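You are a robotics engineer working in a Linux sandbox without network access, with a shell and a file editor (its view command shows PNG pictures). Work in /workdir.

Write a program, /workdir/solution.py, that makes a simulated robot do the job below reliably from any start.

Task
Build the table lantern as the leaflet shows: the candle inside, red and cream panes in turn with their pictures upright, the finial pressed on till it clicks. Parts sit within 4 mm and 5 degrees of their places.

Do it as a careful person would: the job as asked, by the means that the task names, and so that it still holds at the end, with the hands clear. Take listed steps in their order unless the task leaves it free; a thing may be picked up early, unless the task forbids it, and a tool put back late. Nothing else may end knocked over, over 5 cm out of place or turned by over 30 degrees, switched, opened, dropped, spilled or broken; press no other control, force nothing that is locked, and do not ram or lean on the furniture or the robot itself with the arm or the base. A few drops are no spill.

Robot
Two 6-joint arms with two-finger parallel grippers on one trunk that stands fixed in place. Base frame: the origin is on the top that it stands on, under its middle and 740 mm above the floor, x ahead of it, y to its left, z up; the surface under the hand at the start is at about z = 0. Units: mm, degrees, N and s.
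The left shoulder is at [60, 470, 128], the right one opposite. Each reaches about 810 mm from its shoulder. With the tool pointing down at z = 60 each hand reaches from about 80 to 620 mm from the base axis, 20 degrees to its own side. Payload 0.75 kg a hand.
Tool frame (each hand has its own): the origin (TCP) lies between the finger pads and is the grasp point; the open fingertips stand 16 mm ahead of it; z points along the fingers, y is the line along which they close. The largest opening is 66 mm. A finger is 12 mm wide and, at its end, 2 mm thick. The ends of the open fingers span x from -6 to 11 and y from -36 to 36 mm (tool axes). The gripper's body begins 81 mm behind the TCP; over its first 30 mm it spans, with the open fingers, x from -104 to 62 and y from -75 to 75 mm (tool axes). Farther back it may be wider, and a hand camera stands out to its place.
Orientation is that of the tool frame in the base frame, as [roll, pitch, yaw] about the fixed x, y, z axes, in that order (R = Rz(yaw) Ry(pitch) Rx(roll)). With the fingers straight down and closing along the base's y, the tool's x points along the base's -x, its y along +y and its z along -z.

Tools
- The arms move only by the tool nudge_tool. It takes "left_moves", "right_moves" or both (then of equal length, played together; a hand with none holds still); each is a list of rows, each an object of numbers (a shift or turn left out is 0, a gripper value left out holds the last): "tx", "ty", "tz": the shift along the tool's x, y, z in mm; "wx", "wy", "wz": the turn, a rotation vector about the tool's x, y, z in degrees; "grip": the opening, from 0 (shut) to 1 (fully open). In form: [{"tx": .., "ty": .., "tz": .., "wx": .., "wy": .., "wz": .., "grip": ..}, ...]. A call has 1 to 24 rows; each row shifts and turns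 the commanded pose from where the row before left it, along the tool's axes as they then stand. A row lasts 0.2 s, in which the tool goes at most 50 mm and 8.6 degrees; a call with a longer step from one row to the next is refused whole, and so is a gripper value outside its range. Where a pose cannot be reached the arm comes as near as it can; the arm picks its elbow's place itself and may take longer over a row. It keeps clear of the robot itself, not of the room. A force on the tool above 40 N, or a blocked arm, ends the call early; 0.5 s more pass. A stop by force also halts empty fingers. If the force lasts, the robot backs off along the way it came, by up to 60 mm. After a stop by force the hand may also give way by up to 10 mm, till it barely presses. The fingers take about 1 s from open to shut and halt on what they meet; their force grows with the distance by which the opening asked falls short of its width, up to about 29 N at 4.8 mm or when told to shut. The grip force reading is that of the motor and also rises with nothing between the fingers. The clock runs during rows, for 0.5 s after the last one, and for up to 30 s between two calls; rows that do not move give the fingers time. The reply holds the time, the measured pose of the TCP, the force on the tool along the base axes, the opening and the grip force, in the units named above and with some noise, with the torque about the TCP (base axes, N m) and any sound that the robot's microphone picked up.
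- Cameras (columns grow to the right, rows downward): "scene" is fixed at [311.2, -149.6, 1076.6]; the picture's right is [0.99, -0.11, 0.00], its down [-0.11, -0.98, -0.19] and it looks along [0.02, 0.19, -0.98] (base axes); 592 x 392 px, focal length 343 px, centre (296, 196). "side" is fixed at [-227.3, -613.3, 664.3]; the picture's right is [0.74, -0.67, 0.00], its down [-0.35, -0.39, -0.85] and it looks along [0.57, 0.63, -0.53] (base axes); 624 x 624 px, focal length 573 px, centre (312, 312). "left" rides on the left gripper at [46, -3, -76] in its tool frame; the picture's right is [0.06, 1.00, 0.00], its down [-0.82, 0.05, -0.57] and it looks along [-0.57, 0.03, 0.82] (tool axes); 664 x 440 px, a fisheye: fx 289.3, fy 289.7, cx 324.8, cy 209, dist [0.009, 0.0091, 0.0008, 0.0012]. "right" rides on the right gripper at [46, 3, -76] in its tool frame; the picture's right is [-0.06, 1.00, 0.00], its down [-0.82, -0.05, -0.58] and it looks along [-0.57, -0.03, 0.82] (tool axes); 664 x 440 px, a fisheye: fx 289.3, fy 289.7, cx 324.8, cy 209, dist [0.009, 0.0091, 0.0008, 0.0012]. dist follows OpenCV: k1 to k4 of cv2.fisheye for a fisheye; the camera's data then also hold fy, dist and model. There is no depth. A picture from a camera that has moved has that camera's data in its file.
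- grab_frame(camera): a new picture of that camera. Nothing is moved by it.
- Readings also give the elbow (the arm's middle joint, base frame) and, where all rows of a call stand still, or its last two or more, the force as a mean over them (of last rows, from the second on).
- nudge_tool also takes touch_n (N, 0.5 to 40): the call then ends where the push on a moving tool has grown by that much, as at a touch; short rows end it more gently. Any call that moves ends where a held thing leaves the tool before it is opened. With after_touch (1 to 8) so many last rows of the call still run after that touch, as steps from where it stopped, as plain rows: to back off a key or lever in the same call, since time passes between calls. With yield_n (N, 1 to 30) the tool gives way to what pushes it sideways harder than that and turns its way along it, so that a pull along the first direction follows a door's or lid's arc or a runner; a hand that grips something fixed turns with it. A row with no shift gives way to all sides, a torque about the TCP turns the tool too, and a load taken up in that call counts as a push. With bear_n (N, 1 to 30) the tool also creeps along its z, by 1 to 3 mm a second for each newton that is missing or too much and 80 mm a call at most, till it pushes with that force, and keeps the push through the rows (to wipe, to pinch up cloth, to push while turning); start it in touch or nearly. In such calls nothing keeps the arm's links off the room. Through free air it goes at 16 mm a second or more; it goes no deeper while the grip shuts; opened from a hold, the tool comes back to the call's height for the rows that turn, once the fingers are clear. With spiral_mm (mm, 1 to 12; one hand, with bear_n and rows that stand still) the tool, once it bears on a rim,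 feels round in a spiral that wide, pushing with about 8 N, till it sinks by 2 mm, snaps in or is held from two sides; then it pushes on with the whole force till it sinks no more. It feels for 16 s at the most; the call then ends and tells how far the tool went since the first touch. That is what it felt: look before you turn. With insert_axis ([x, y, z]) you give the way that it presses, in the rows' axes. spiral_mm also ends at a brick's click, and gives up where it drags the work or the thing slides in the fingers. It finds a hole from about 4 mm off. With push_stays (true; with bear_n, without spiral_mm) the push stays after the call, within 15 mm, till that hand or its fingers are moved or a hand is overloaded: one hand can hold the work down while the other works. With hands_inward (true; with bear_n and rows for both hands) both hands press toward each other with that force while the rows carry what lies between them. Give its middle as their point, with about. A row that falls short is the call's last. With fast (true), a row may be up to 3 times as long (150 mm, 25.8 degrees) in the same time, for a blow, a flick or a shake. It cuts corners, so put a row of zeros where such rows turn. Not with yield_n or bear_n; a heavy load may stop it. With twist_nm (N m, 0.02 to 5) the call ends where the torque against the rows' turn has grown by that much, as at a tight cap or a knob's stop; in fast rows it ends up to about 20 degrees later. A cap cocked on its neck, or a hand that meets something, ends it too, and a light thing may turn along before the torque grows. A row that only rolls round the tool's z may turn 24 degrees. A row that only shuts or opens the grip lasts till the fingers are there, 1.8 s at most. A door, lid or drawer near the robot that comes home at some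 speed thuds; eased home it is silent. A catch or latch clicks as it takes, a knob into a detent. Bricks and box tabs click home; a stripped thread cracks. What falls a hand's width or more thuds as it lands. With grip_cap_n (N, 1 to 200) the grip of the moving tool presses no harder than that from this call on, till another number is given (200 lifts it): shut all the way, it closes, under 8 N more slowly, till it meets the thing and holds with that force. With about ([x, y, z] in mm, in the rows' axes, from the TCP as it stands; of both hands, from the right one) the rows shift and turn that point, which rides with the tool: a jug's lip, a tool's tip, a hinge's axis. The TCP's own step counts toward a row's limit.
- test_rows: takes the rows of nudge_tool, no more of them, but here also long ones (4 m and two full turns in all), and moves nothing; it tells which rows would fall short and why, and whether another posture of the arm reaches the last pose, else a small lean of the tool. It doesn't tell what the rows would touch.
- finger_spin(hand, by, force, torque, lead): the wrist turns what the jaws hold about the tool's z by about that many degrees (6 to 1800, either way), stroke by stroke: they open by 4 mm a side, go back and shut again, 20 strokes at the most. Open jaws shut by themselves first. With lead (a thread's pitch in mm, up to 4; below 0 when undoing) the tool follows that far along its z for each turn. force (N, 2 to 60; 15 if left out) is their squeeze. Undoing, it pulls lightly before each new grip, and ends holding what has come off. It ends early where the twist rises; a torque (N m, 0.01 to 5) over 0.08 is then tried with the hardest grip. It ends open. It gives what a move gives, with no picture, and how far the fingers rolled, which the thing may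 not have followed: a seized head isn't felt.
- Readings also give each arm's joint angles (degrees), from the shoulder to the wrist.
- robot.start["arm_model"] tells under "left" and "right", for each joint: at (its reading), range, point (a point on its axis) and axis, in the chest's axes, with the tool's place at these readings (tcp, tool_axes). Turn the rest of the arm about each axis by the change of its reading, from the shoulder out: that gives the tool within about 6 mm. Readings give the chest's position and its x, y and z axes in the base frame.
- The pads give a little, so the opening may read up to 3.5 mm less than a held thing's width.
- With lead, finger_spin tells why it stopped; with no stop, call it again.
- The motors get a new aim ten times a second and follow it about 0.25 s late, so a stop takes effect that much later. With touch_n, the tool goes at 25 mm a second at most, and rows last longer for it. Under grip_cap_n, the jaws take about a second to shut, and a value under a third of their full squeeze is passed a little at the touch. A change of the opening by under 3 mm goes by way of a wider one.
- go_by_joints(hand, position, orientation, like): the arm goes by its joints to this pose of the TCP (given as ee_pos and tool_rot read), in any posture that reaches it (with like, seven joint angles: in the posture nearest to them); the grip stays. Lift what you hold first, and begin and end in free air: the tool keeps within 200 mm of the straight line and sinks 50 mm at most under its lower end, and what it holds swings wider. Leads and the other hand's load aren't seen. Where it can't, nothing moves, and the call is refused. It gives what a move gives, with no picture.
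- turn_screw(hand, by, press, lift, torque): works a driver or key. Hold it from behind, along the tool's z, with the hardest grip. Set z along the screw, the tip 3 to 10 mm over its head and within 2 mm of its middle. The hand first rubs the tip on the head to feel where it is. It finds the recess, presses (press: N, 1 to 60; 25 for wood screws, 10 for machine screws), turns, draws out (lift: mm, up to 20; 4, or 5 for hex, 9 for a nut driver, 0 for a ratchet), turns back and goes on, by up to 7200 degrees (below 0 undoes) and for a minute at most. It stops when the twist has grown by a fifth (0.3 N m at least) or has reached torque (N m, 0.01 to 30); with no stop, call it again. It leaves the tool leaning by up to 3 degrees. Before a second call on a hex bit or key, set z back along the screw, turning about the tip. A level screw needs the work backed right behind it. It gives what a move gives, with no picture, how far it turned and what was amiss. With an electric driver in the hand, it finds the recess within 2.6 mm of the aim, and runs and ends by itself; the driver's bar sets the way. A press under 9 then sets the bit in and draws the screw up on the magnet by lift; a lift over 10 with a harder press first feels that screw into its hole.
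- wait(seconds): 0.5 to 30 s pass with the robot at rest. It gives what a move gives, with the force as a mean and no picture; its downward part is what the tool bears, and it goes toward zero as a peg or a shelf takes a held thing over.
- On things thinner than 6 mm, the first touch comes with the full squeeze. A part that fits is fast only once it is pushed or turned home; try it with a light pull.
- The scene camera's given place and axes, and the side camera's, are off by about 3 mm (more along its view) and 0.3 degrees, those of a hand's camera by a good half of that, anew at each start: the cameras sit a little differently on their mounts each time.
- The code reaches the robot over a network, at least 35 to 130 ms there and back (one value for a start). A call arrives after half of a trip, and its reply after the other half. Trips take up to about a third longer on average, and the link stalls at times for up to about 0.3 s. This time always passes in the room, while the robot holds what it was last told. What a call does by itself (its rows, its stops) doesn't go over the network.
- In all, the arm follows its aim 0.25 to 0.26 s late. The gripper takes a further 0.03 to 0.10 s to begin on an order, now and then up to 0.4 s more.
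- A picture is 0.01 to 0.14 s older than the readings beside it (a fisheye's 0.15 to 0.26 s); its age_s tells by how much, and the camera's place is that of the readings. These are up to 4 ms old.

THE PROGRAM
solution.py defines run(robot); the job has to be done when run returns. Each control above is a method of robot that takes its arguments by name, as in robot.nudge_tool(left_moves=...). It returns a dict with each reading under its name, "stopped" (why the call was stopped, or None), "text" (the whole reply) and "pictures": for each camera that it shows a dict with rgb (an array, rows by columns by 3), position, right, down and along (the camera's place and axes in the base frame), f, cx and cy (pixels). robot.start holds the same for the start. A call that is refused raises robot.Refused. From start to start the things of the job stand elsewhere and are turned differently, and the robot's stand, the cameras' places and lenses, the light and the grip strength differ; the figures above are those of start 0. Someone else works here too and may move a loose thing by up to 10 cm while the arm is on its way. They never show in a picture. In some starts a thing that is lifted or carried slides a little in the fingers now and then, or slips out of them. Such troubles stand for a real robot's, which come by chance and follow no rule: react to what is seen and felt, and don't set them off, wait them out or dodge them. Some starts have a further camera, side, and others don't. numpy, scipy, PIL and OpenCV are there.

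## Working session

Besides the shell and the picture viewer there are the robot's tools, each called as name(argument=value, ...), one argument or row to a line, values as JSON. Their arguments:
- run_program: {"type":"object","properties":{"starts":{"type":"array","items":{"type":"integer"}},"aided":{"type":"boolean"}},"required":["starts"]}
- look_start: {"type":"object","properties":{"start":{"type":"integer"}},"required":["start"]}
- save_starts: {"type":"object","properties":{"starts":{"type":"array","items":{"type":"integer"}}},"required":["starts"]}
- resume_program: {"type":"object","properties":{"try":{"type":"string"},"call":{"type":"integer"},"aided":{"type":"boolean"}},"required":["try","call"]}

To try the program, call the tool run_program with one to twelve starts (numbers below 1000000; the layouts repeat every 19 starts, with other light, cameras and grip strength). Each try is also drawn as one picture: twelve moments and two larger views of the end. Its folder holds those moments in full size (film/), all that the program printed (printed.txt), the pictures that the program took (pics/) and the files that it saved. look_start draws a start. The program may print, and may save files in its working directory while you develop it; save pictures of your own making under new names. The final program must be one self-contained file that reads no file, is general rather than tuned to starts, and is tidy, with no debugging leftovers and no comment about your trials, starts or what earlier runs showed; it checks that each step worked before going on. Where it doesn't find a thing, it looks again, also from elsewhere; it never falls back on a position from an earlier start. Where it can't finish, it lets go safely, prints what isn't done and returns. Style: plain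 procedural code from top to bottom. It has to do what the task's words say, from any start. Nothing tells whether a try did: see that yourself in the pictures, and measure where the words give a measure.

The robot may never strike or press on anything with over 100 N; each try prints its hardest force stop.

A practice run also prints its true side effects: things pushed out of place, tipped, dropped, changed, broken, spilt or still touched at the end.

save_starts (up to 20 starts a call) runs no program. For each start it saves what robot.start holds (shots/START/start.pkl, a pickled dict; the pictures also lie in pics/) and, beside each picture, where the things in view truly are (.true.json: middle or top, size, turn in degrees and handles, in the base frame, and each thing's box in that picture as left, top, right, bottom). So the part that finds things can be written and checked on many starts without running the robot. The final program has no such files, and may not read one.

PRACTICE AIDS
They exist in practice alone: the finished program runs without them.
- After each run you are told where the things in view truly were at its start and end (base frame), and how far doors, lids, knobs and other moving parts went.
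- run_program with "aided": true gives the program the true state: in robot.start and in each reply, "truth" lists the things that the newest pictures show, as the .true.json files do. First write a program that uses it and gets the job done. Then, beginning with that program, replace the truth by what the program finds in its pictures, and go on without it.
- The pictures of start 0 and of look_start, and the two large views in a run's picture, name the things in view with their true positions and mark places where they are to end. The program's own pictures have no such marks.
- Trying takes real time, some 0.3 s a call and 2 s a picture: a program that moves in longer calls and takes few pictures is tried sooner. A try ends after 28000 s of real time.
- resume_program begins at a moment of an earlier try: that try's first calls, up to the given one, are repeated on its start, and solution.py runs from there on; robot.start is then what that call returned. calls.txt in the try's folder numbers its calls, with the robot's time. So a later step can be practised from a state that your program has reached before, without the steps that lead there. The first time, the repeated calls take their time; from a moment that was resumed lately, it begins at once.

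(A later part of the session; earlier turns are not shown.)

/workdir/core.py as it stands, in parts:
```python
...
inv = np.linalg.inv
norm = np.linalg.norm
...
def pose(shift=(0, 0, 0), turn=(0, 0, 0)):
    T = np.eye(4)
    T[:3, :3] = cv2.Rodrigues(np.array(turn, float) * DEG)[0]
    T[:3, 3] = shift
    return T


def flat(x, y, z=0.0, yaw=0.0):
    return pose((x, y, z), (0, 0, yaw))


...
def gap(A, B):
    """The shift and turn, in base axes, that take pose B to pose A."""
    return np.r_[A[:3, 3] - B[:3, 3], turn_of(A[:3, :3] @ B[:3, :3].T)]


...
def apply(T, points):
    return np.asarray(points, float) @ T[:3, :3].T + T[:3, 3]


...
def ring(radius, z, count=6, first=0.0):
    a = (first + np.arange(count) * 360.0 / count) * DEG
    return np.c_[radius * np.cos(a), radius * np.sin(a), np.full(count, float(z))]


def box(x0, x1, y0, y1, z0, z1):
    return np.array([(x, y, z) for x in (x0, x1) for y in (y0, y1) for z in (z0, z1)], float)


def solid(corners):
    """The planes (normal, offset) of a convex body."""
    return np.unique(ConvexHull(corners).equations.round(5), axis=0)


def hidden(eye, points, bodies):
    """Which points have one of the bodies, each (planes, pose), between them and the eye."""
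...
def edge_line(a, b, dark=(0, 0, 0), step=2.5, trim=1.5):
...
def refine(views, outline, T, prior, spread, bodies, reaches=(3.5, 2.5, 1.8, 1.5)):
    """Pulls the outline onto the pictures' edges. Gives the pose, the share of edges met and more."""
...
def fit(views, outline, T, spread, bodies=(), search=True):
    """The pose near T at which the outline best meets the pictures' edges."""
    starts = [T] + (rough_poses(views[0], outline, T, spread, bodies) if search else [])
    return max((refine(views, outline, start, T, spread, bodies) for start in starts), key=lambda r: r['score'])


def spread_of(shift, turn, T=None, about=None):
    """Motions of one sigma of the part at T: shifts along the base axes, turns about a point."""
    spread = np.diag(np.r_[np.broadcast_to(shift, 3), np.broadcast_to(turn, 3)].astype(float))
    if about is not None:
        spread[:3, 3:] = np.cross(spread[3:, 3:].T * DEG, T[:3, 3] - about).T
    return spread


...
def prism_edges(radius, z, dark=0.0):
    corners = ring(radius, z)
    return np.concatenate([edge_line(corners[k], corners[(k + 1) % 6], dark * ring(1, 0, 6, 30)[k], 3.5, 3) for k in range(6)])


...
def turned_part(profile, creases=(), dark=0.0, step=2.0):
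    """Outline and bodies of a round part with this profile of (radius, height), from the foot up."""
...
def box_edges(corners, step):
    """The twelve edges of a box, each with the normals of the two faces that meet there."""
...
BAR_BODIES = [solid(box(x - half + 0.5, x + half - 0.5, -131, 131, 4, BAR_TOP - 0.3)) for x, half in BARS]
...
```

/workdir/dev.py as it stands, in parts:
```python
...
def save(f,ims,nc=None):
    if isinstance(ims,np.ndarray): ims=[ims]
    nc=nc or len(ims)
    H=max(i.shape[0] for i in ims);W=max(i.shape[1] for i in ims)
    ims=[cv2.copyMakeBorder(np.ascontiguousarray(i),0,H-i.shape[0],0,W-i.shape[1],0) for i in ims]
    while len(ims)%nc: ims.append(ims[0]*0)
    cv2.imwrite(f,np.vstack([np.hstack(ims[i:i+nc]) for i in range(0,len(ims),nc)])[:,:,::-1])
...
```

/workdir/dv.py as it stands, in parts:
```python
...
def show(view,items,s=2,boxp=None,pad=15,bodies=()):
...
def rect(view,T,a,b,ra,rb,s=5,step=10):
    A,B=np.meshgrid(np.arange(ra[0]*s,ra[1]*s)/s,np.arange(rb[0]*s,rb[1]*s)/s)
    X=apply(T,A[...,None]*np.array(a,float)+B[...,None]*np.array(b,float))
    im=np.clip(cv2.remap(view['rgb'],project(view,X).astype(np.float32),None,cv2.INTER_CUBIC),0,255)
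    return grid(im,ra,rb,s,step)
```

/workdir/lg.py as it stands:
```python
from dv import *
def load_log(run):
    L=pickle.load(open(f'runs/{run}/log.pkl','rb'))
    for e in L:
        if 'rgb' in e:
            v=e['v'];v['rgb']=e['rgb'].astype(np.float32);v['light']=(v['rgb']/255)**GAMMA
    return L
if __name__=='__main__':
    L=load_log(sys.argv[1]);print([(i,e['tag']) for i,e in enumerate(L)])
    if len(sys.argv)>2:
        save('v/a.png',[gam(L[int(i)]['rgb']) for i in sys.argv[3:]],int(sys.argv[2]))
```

View /workdir/v/a.png

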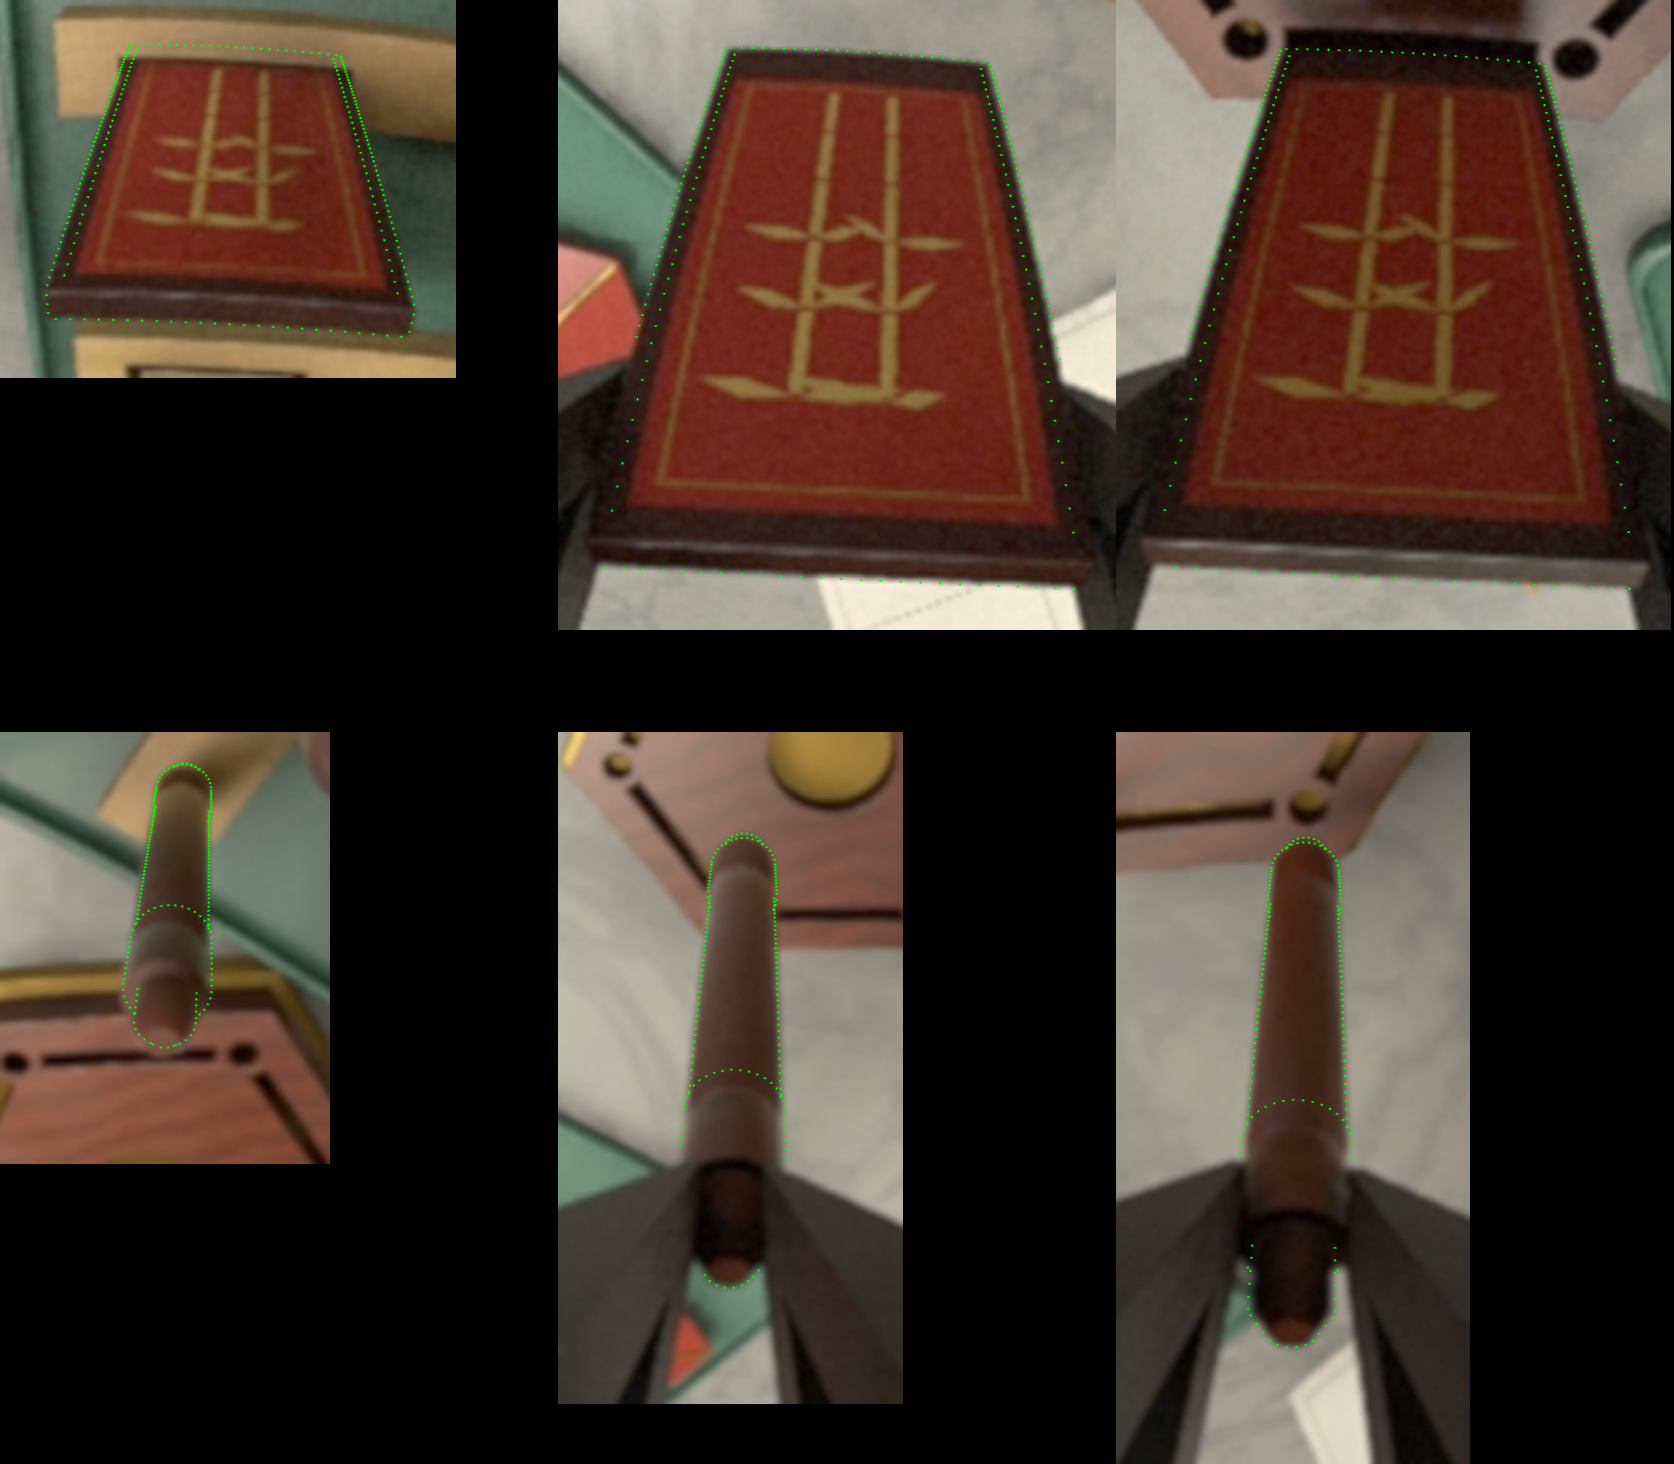

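```bash
cd /workdir; python3 lg.py 006_start0; cat > t1.py <<'E'
from lg import *
L=load_log('005_start14');M=load_log('006_start0')
ims=[gam(L[12]['rgb']),gam([e for e in M if e['tag']=='obs'][0]['rgb'])]
save('v/b.png',[cv2.resize(i,None,fx=1.2,fy=1.2) for i in ims],2)
ims=[]
for e in (L[6],L[10],L[14]):
    v=e['v'];T=e['out']['pane']['T'];sx=np.sign(apply(inv(T),v['T'][:3,3])[0])
    ims.append(rect(v,T@pose((2.5*sx,0,0)),(0,1,0),(0,0,1),(-30,30),(-5,118),7,5))
save('v/a.png',ims,3)
E
python3 t1.py
```

```text
[(0, 'cal'), (1, 'cal'), (2, 'cal'), (3, 'cal'), (4, 'cal'), (5, 'above'), (6, 'in'), (7, 'moved'), (8, 'over'), (9, 'at'), (10, 'gripped'), (11, 'held'), (12, 'held'), (13, 'obs')]
```

View /workdir/v/a.png

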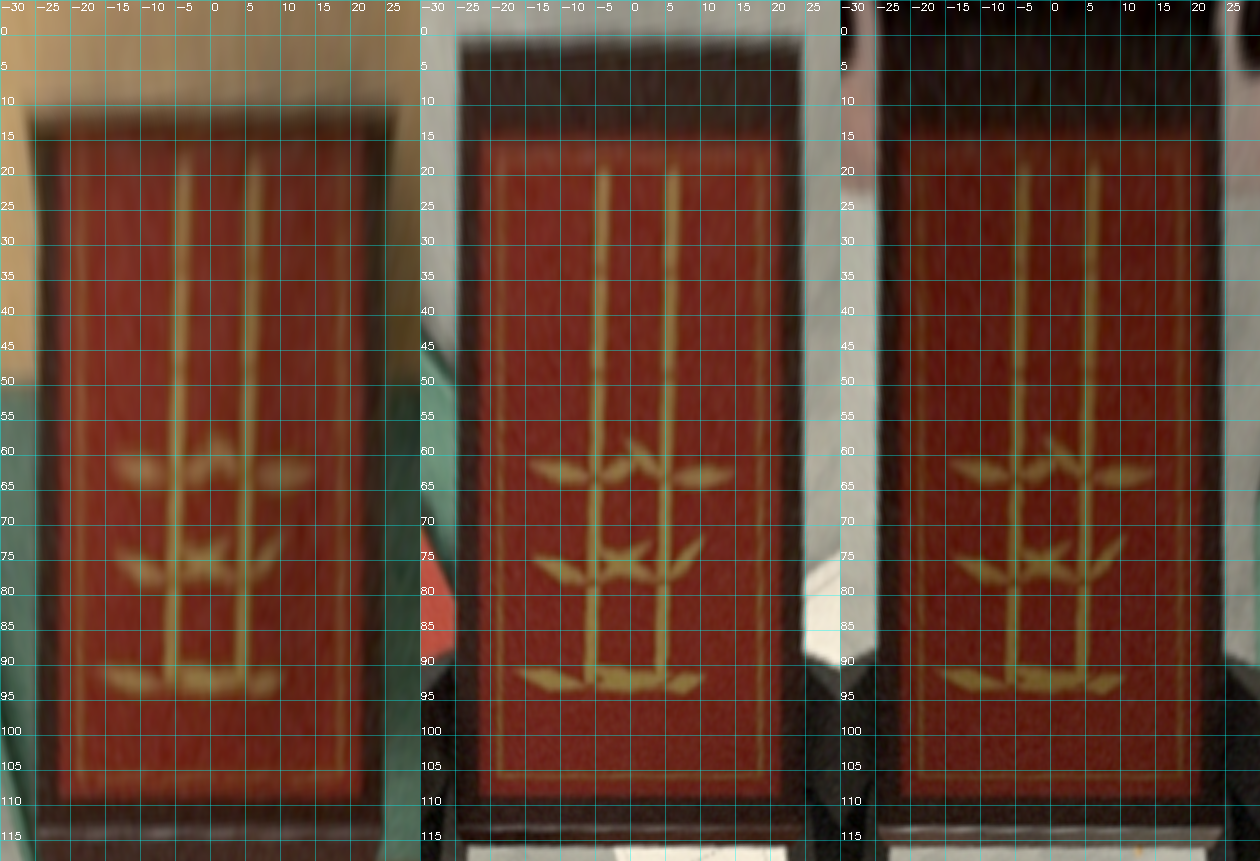

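View /workdir/v/b.png

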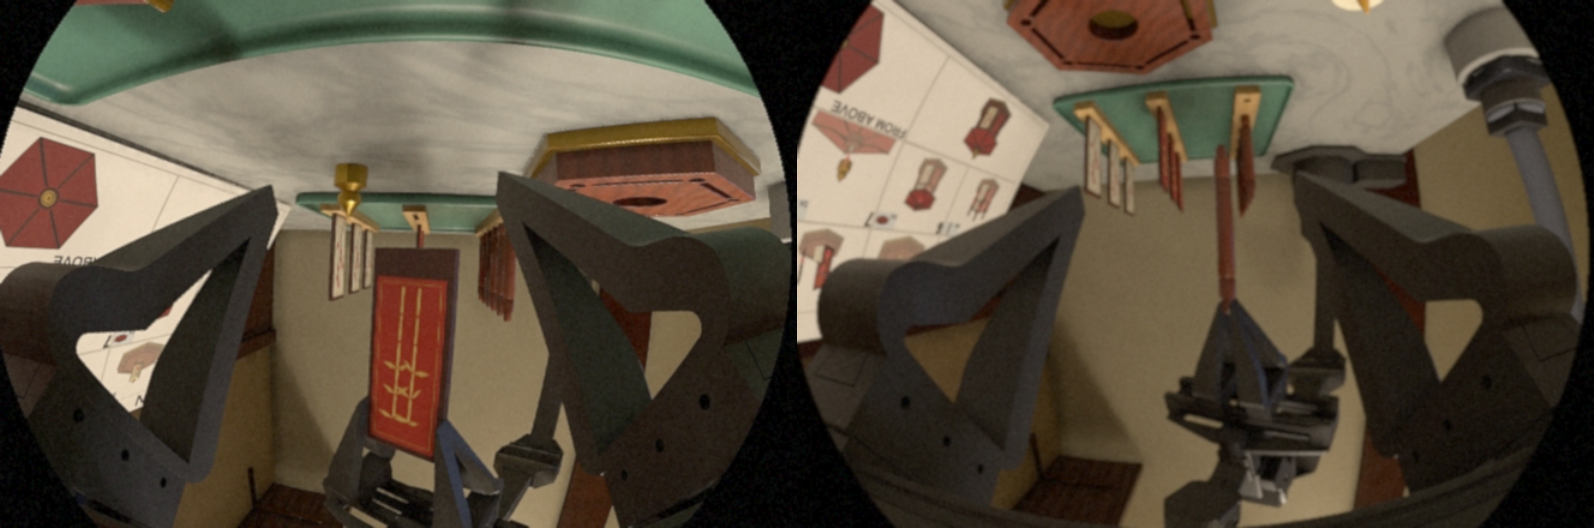

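```bash
cd /workdir; cat > t1.py <<'E'
from lg import *
L=load_log('006_start15');M=load_log('005_start14');N=load_log('006_start0')
def crop(e,x0,y0,x1,y1,s): return cv2.resize(gam(e['rgb'][y0:y1,x0:x1]),None,fx=s,fy=s,interpolation=cv2.INTER_CUBIC)
ims=[crop(L[23],240,0,410,200,2.5),crop(L[25],240,80,410,280,2.5),crop(L[27],240,80,410,280,2.5),crop(L[28],240,80,410,280,2.5),
crop(L[5],220,30,440,290,1.93),crop(L[8],220,30,440,290,1.93),crop(M[12],265,125,325,195,7),crop(N[13],320,110,400,270,3.1)]
save('v/a.png',ims,4)
E
python3 t1.py
```

```text
(no output)
```

View /workdir/v/a.png

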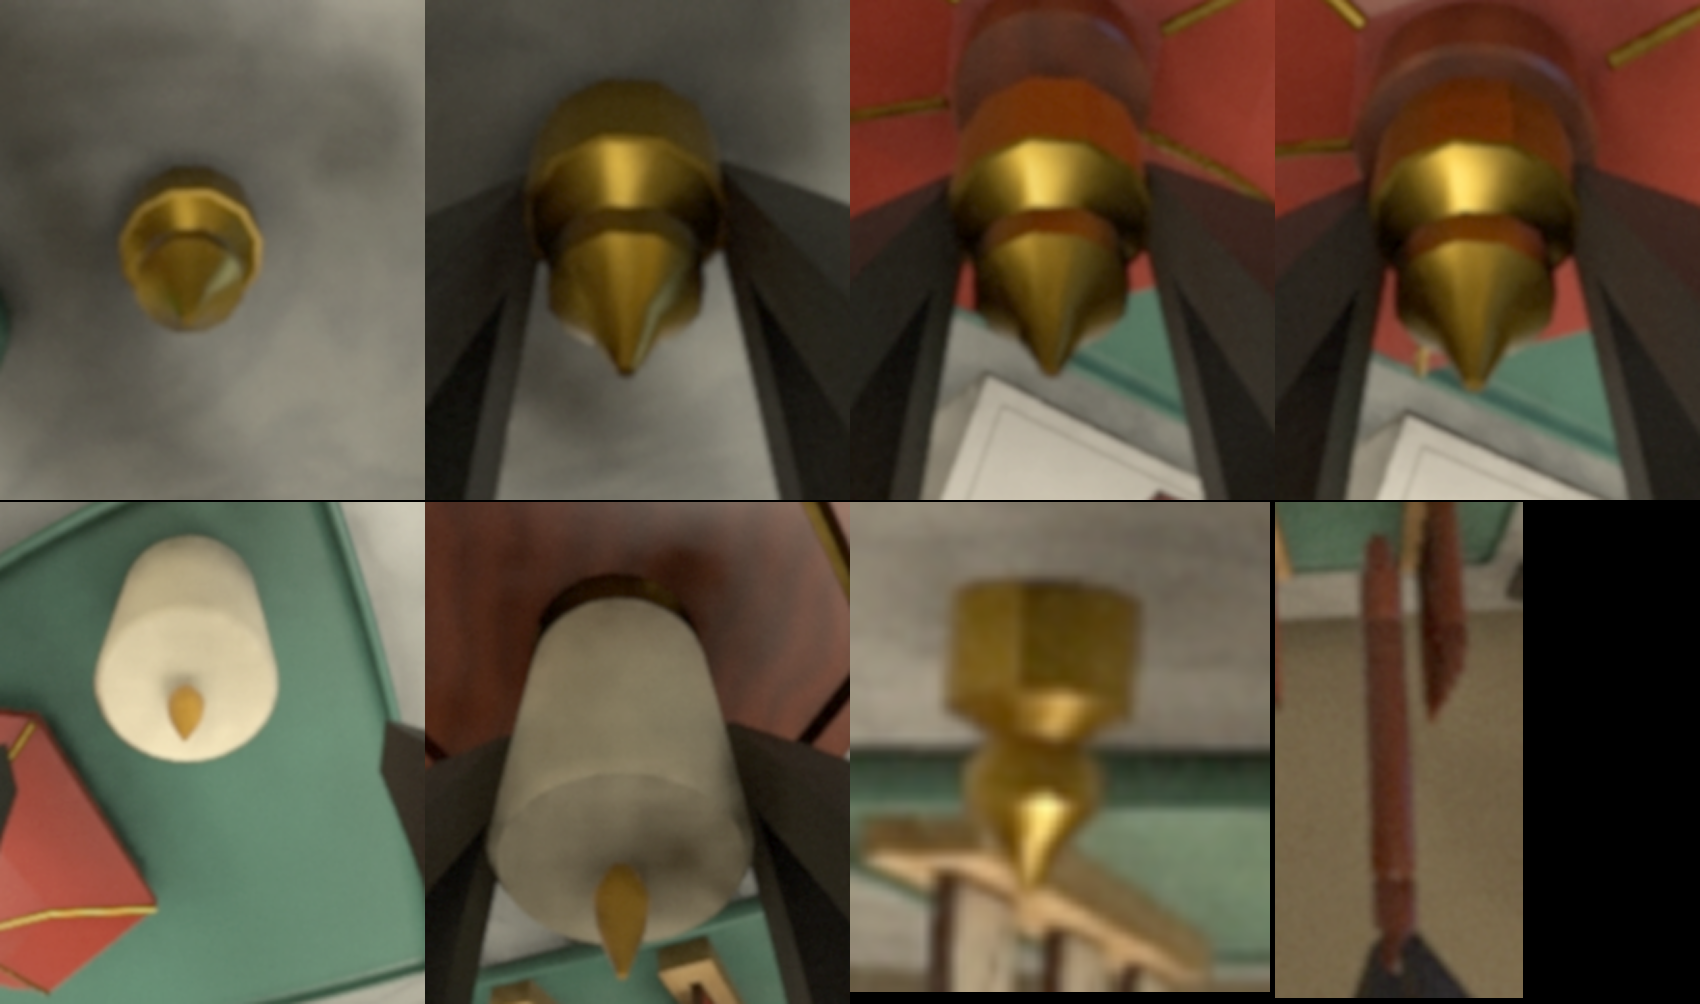

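```bash
cd /workdir; cat > tune.py <<'E'
from lg import *
def tune(make,p,steps,cases,rounds=4,prior=None):
    "cases: (view,T,spread,bodies)"
    p=dict(p);Ts=[fit([v],make(**p),T,S,b)['T'] for v,T,S,b in cases]
    def total(p):
        o=make(**p);R=[refine([v],o,T1,T,S,b,(1.8,1.5,1.5)) for (v,T,S,b),T1 in zip(cases,Ts)]
        return np.mean([r['score'] for r in R]),R
    best,R=total(p);print('start',best)
    for it in range(rounds):
        for k,s in steps.items():
            s=s/1.5**it
            for sg in (1,-1):
                ok=False
                for _ in range(5):
                    q=dict(p);q[k]+=sg*s;t,Rq=total(q)
                    if t>best: best,p,R,ok=t,q,Rq,True;Ts[:]=[r['T'] for r in R]
                    else: break
                if ok: break
        print(round(best,3),{k:round(a,2) for k,a in p.items()},flush=True)
    for r,c in zip(R,cases): print(round(r['share'],2),r['count'],gap(r['T'],c[1]))
    return p,R
E
cat > t1.py <<'E'
from tune import *
L=load_log('005_start14')
def make(y,z0,z1,x,w):
    E=box_edges(box(-2.5,2.5,-w,w,0,113),2.0)
    def o(eye):
        edges=[line for line,faces in E if ((faces@(eye-line[0,:3]))>0).sum()==1]
        X=np.sign(eye[0])*x
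        edges+=[edge_line((X,s*y,z0),(X,s*y,z1),(0,s,0),3.0) for s in(1,-1)]
        edges+=[edge_line((X,-y,z),(X,y,z),(0,0,s),1.5) for z,s in((z0,-1),(z1,1))]
        return np.concatenate(edges)
    return o
C=[]
for i in (9,10,11,13):
    e=L[i];T=e['out']['pane']['T'];C.append((e['v'],T,spread_of(1.5,1,T),[]))
T=L[11]['out']['pane']['T'];v=L[12]['v'];f=fit([v],make(21.5,14,109,2.5,25),T,spread_of(12,3));print(f['share'],gap(f['T'],T))
for k in range(2): C.append((v,f['T'],spread_of(3,2),[]))
p,R=tune(make,dict(y=21.5,z0=14,z1=109,x=2.5,w=25),dict(y=.2,z0=.8,z1=.4,x=.3),C)
save('v/a.png',[show(c[0],[(make(**p),r['T'])],s=3 if k else 2.5) for k,(c,r) in enumerate(list(zip(C,R))[1::3])])
E
python3 t1.py
```

```text
0.8137931034482758 [20.37 -5.24  6.79  2.44  4.39 -4.44]
start 0.6975057701530671
0.834 {'y': 21.1, 'z0': 15.6, 'z1': 108.6, 'x': 2.5, 'w': 25}
0.84 {'y': 21.23, 'z0': 15.6, 'z1': 108.6, 'x': 2.5, 'w': 25}
0.841 {'y': 21.23, 'z0': 15.6, 'z1': 108.6, 'x': 2.63, 'w': 25}
0.845 {'y': 21.17, 'z0': 15.84, 'z1': 108.6, 'x': 2.63, 'w': 25}
0.97 249 [ 0.02  0.05  0.09  0.05 -0.1   0.03]
0.99 251 [ 0.    0.02  0.06  0.   -0.07  0.02]
1.0 251 [ 0.02 -0.03  0.03 -0.04 -0.03 -0.04]
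1.0 251 [-0.    0.01  0.03 -0.02  0.02  0.03]
0.89 286 [-0.03 -0.18  0.08 -0.03  0.   -0.38]
0.89 286 [-0.03 -0.18  0.08 -0.03  0.   -0.38]
```

View /workdir/v/a.png

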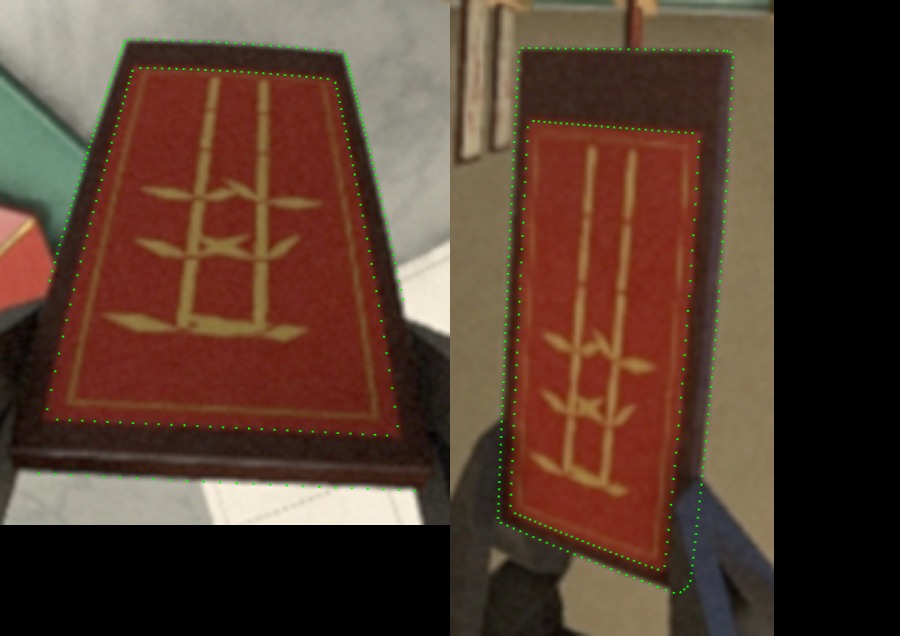

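```bash
cd /workdir; cat > t1.py <<'E'
from tune import *
M=load_log('007_start0');N=load_log('006_start0')
def make(tip,ch,peg,col,colz,sh):
    return turned_part([(tip,0),(peg,ch),(peg,12),(col,12),(col,colz),(sh,colz),(sh,124-colz),(col,124-colz),(col,112),(peg,112),(peg,124-ch),(tip,124)],dark=-1.0,step=1.2)[0]
C=[]
for X,i in ((M,11),(M,12),(M,20),(M,21),(N,11),(N,12)):
    e=X[i];T=e['out']['post']['T'];C.append((e['v'],T,spread_of(1.5,[1,1,.01],T),[]))
for X,i in ((M,8),(M,17)):
    e=X[i];T=e['out']['post']['T'];C.append((e['v'],T,spread_of([1,1,.4],[.5,.5,.01],T),[(b,e['out']['rack']['T']) for b in BAR_BODIES]))
T=N[12]['out']['post']['T'];v=N[13]['v'];f=fit([v],post_outline,T,spread_of(12,[3,3,.01]));print(f['share'],gap(f['T'],T))
for k in range(2): C.append((v,f['T'],spread_of(3,[2,2,.01]),[]))
p,R=tune(make,dict(tip=2.5,ch=4,peg=4.4,col=6.5,colz=26,sh=6),dict(tip=.3,ch=.8,peg=.15,colz=1,sh=.15),C,3)
save('v/a.png',[show(C[k][0],[(make(**p),R[k]['T'])],s=4.5,pad=12) for k in (1,3,6,8)])
E
python3 t1.py; cat > t2.py <<'E'
from tune import *
L=load_log('006_start15')
def mkf(r,h,nr,nz,br,b0,b1): return turned_part([(r,0),(r,h),(nr,nz),(br,b0),(br,b1),(.6,39)],creases=(h,b1),step=1.2)[0]
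F=flat(96,-104,0);C=[(L[i]['v'],F,spread_of([2,2,.7],.3),[]) for i in (22,23,24,25)]
T=L[26]['v']['tool']@inv(L[25]['v']['tool'])@F;C.append((L[26]['v'],T,spread_of([2,2,1.5],1),[]))
M=load_log('005_start14');v=M[12]['v'];T=flat(388,76,0);f=fit([v],finial_outline,T,spread_of(12,2));print(f['share'],gap(f['T'],T));C+=[(v,f['T'],spread_of(3,1),[])]*2
p,R=tune(mkf,dict(r=12.7,h=15,nr=5,nz=20,br=8.7,b0=25,b1=28),dict(r=.2,h=.6,nr=.6,nz=.8,br=.3,b0=.8,b1=.6),C,3)
ims=[show(C[k][0],[(mkf(**p),R[k]['T'])],s=s,pad=8) for k,s in ((1,5),(3,3),(5,7))]
def mkc(h,fr,fz): return turned_part([(19,0),(19,h),(1.5,h),(fr,fz),(.5,75)],creases=(h,))[0]
K=flat(185,-327,5);C=[(L[i]['v'],K,spread_of([2,2,.7],.3),[]) for i in (4,5,6)]
T=L[7]['v']['tool']@inv(L[6]['v']['tool'])@K;C.append((L[7]['v'],T,spread_of([2,2,1.5],1),[]))
C.append((L[9]['v'],flat(264,36,10),spread_of([2,2,.7],.3),[]))
p,R=tune(mkc,dict(h=57,fr=3.7,fz=63),dict(h=.5,fr=.3,fz=.8),C,3)
ims+=[show(C[k][0],[(mkc(**p),R[k]['T'])],s=s,pad=8) for k,s in ((1,3),(3,2),(4,3))]
save('v/b.png',ims,3)
E
python3 t2.py
```

```text
0.7014925373134329 [ 9.94  6.23 13.44  0.25  0.45 -0.  ]
start 0.5284736011783012
0.594 {'tip': 2.8, 'ch': 4, 'peg': 4.25, 'col': 6.5, 'colz': 27.0, 'sh': 6.3}
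0.635 {'tip': 2.8, 'ch': 4, 'peg': 4.25, 'col': 6.5, 'colz': 29.0, 'sh': 6.5}
0.635 {'tip': 2.8, 'ch': 4, 'peg': 4.32, 'col': 6.5, 'colz': 29.0, 'sh': 6.5}
0.67 138 [-0.11 -0.64 -1.48  0.36  0.41 -0.  ]
0.84 137 [ 0.23 -0.5  -1.94  0.61  0.38 -0.  ]
0.67 149 [ 0.17 -0.26 -1.44  0.6   0.43 -0.  ]
0.78 148 [ 0.17 -0.55 -2.02  0.8   0.58 -0.  ]
0.89 140 [ 0.28 -0.38 -1.83  0.54  0.32 -0.  ]
0.81 140 [-0.02 -0.53 -1.89  0.54  0.42 -0.  ]
0.8 160 [-0.08 -0.44 -0.01  0.24  0.2  -0.  ]
0.91 160 [-0.04 -0.47  0.   -0.08  0.09 -0.  ]
0.77 182 [ 0.04  0.86  0.27 -0.4  -0.07  0.  ]
0.77 182 [ 0.04  0.86  0.27 -0.4  -0.07  0.  ]
0.8695652173913043 [ 19.19 -11.64   6.9    0.61   3.15  -0.01]
start 0.5121499676381595
0.545 {'r': 12.7, 'h': 15, 'nr': 8.0, 'nz': 20.8, 'br': 8.7, 'b0': 24.2, 'b1': 28}
0.56 {'r': 12.7, 'h': 15, 'nr': 8.8, 'nz': 21.87, 'br': 8.9, 'b0': 24.73, 'b1': 28}
0.57 {'r': 12.88, 'h': 15, 'nr': 8.8, 'nz': 21.87, 'br': 8.9, 'b0': 24.02, 'b1': 28}
0.79 177 [-0.13 -2.51  0.13  0.06  0.01  0.  ]
0.82 158 [ 0.79 -2.58 -0.06 -0.06  0.13  0.  ]
0.73 157 [ 1.56 -2.75 -0.04 -0.23 -0.01 -0.  ]
0.69 120 [ 0.07 -1.93  0.31 -0.21  0.02 -0.  ]
0.8 120 [-0.82 -1.73  0.24 -0.39  0.02  0.  ]
0.89 146 [ 0.73  2.89 -0.54  0.23  1.03 -0.  ]
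0.89 146 [ 0.73  2.89 -0.54  0.23  1.03 -0.  ]
start 0.5894775799897991
0.629 {'h': 56.0, 'fr': 4.0, 'fz': 64.6}
0.629 {'h': 56.0, 'fr': 4.0, 'fz': 64.6}
0.63 {'h': 55.78, 'fr': 3.87, 'fz': 64.6}
0.87 154 [ 2.23  0.77 -0.74  0.19 -0.02 -0.  ]
0.83 150 [ 2.29 -0.18  0.92  0.06 -0.   -0.  ]
0.73 116 [ 0.7  -0.19  2.59 -0.24 -0.22 -0.  ]
0.75 118 [ 0.62 -0.4   3.06  0.16 -0.63 -0.  ]
0.85 154 [-0.21  0.42 -0.93  0.01 -0.1   0.  ]/workdir/core.py:412: RuntimeWarning: invalid value encountered in divide
  normals = np.c_[runs[:, 1], -runs[:, 0]] / norm(runs, axis=1)[:, None]
```

View /workdir/v/a.png

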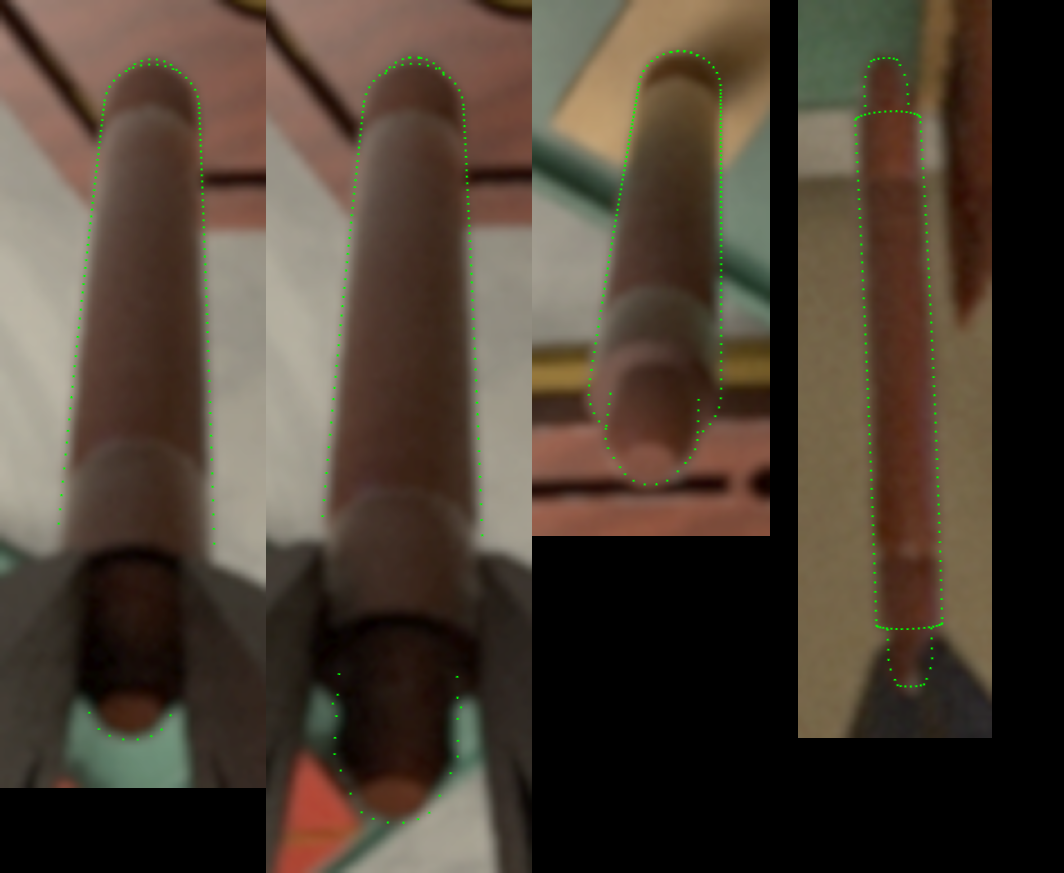

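View /workdir/v/b.png

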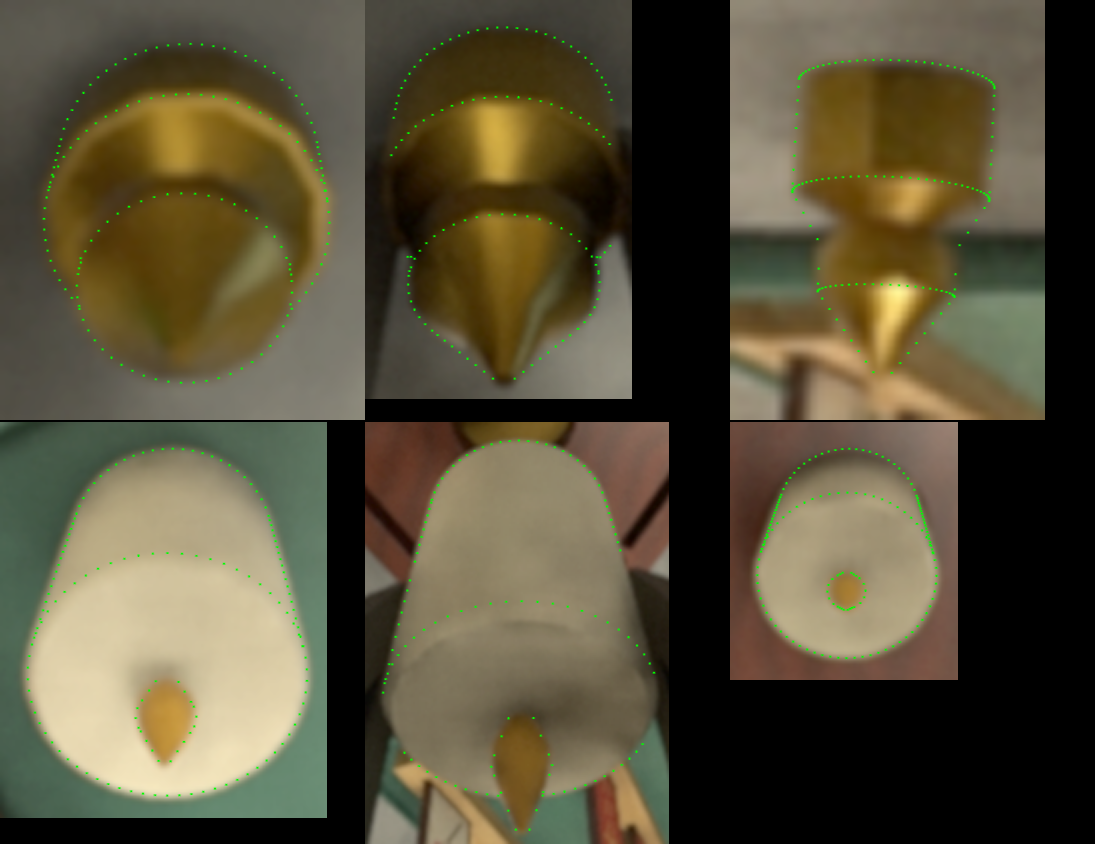

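```bash
cd /workdir; cat > t2.py <<'E'
from tune import *
L=load_log('006_start15')
def make(ze,zl,r0,z0,rk,zk,r1,z1,rr,kr,kz,R=96):
    knob,KB=turned_part([(kr,44),(kr,kz),(2.6,kz),(2.6,70),(1.5,71)],creases=(kz,))
    body=[(solid(np.r_[ring(R-1,14),ring(R-1,ze-1),ring(rk,zk-2)]),np.eye(4)),(solid(np.r_[ring(rk,zk-2),ring(r1,z1-2)]),np.eye(4)),(KB,np.eye(4))]
    top,low=prism_edges(R,ze),prism_edges(R,zl)
    ribs=np.concatenate([edge_line(a,b,step=3.5,trim=4) for A,B in((ring(r0,z0),ring(rk,zk)),(ring(rk,zk),ring(r1,z1))) for a,b in zip(A,B)])
    def o(eye):
        outside=((eye-top[:,:3])*np.cross(top[:,3:6],(0,0,1))).sum(1)>0
        side=np.cross(ribs[:,3:6],eye-ribs[:,:3]);side/=norm(side,axis=1)[:,None]
        E=np.concatenate([top[~outside],low[outside]]+[np.c_[ribs[:,:3]+s*rr*side,ribs[:,3:6],-s*side] for s in(1,-1)])
        return np.r_[E[~hidden(eye,E[:,:3],body)],knob(eye)]
    return o
R0=flat(327,-275,5,86);C=[(L[i]['v'],R0,spread_of([2,2,1],[.4,.4,1]),[]) for i in (10,11,12,13)]
T=L[16]['v']['tool']@inv(L[14]['v']['tool'])@R0;C.append((L[16]['v'],T,spread_of(2,1.5),[]))
C.append((L[21]['v'],R0,spread_of([2,2,1],[.4,.4,1]),[]))
C.append((L[22]['v'],R0,spread_of([2,2,1],[.4,.4,1]),[]))
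p,R=tune(make,dict(ze=18,zl=14,r0=96,z0=18.5,rk=54,zk=27.5,r1=24,z1=42,rr=1.4,kr=17.3,kz=58),dict(ze=.8,zl=.8,z0=.8,rk=2,zk=.8,z1=.8,rr=.2,kr=.3,kz=.7),C,3)
save('v/b.png',[show(C[k][0],[(make(**p),R[k]['T'])],s=s,pad=8) for k,s in ((0,2.6),(2,2),(3,1.5),(4,1.5))],2)
E
python3 t2.py
```

```text
start 0.488711922238325
0.549 {'ze': 18, 'zl': 12.4, 'r0': 96, 'z0': 19.3, 'rk': 54, 'zk': 27.5, 'r1': 24, 'z1': 41.2, 'rr': 1.8, 'kr': 17.0, 'kz': 58}
0.555 {'ze': 18, 'zl': 11.33, 'r0': 96, 'z0': 18.77, 'rk': 55.33, 'zk': 26.97, 'r1': 24, 'z1': 41.73, 'rr': 1.8, 'kr': 17.0, 'kz': 58}
0.557 {'ze': 18, 'zl': 11.33, 'r0': 96, 'z0': 19.12, 'rk': 55.33, 'zk': 26.97, 'r1': 24, 'z1': 41.73, 'rr': 1.71, 'kr': 17.0, 'kz': 58}
0.67 508 [ 1.56  1.85  0.15  0.26 -0.04  0.54]
0.81 425 [2.47 0.78 0.92 0.52 0.16 0.33]
0.83 406 [1.42 0.33 0.62 0.22 0.14 0.25]
0.74 344 [ 1.67 -0.04  0.83  0.18  0.18  0.25]
0.82 282 [ 1.41  1.03  0.58  0.4  -0.06  0.25]
0.8 417 [1.65 2.94 0.7  0.17 0.02 0.55]
0.76 113 [ 4.37 -1.46  0.48 -0.2   0.56 -0.02]
```

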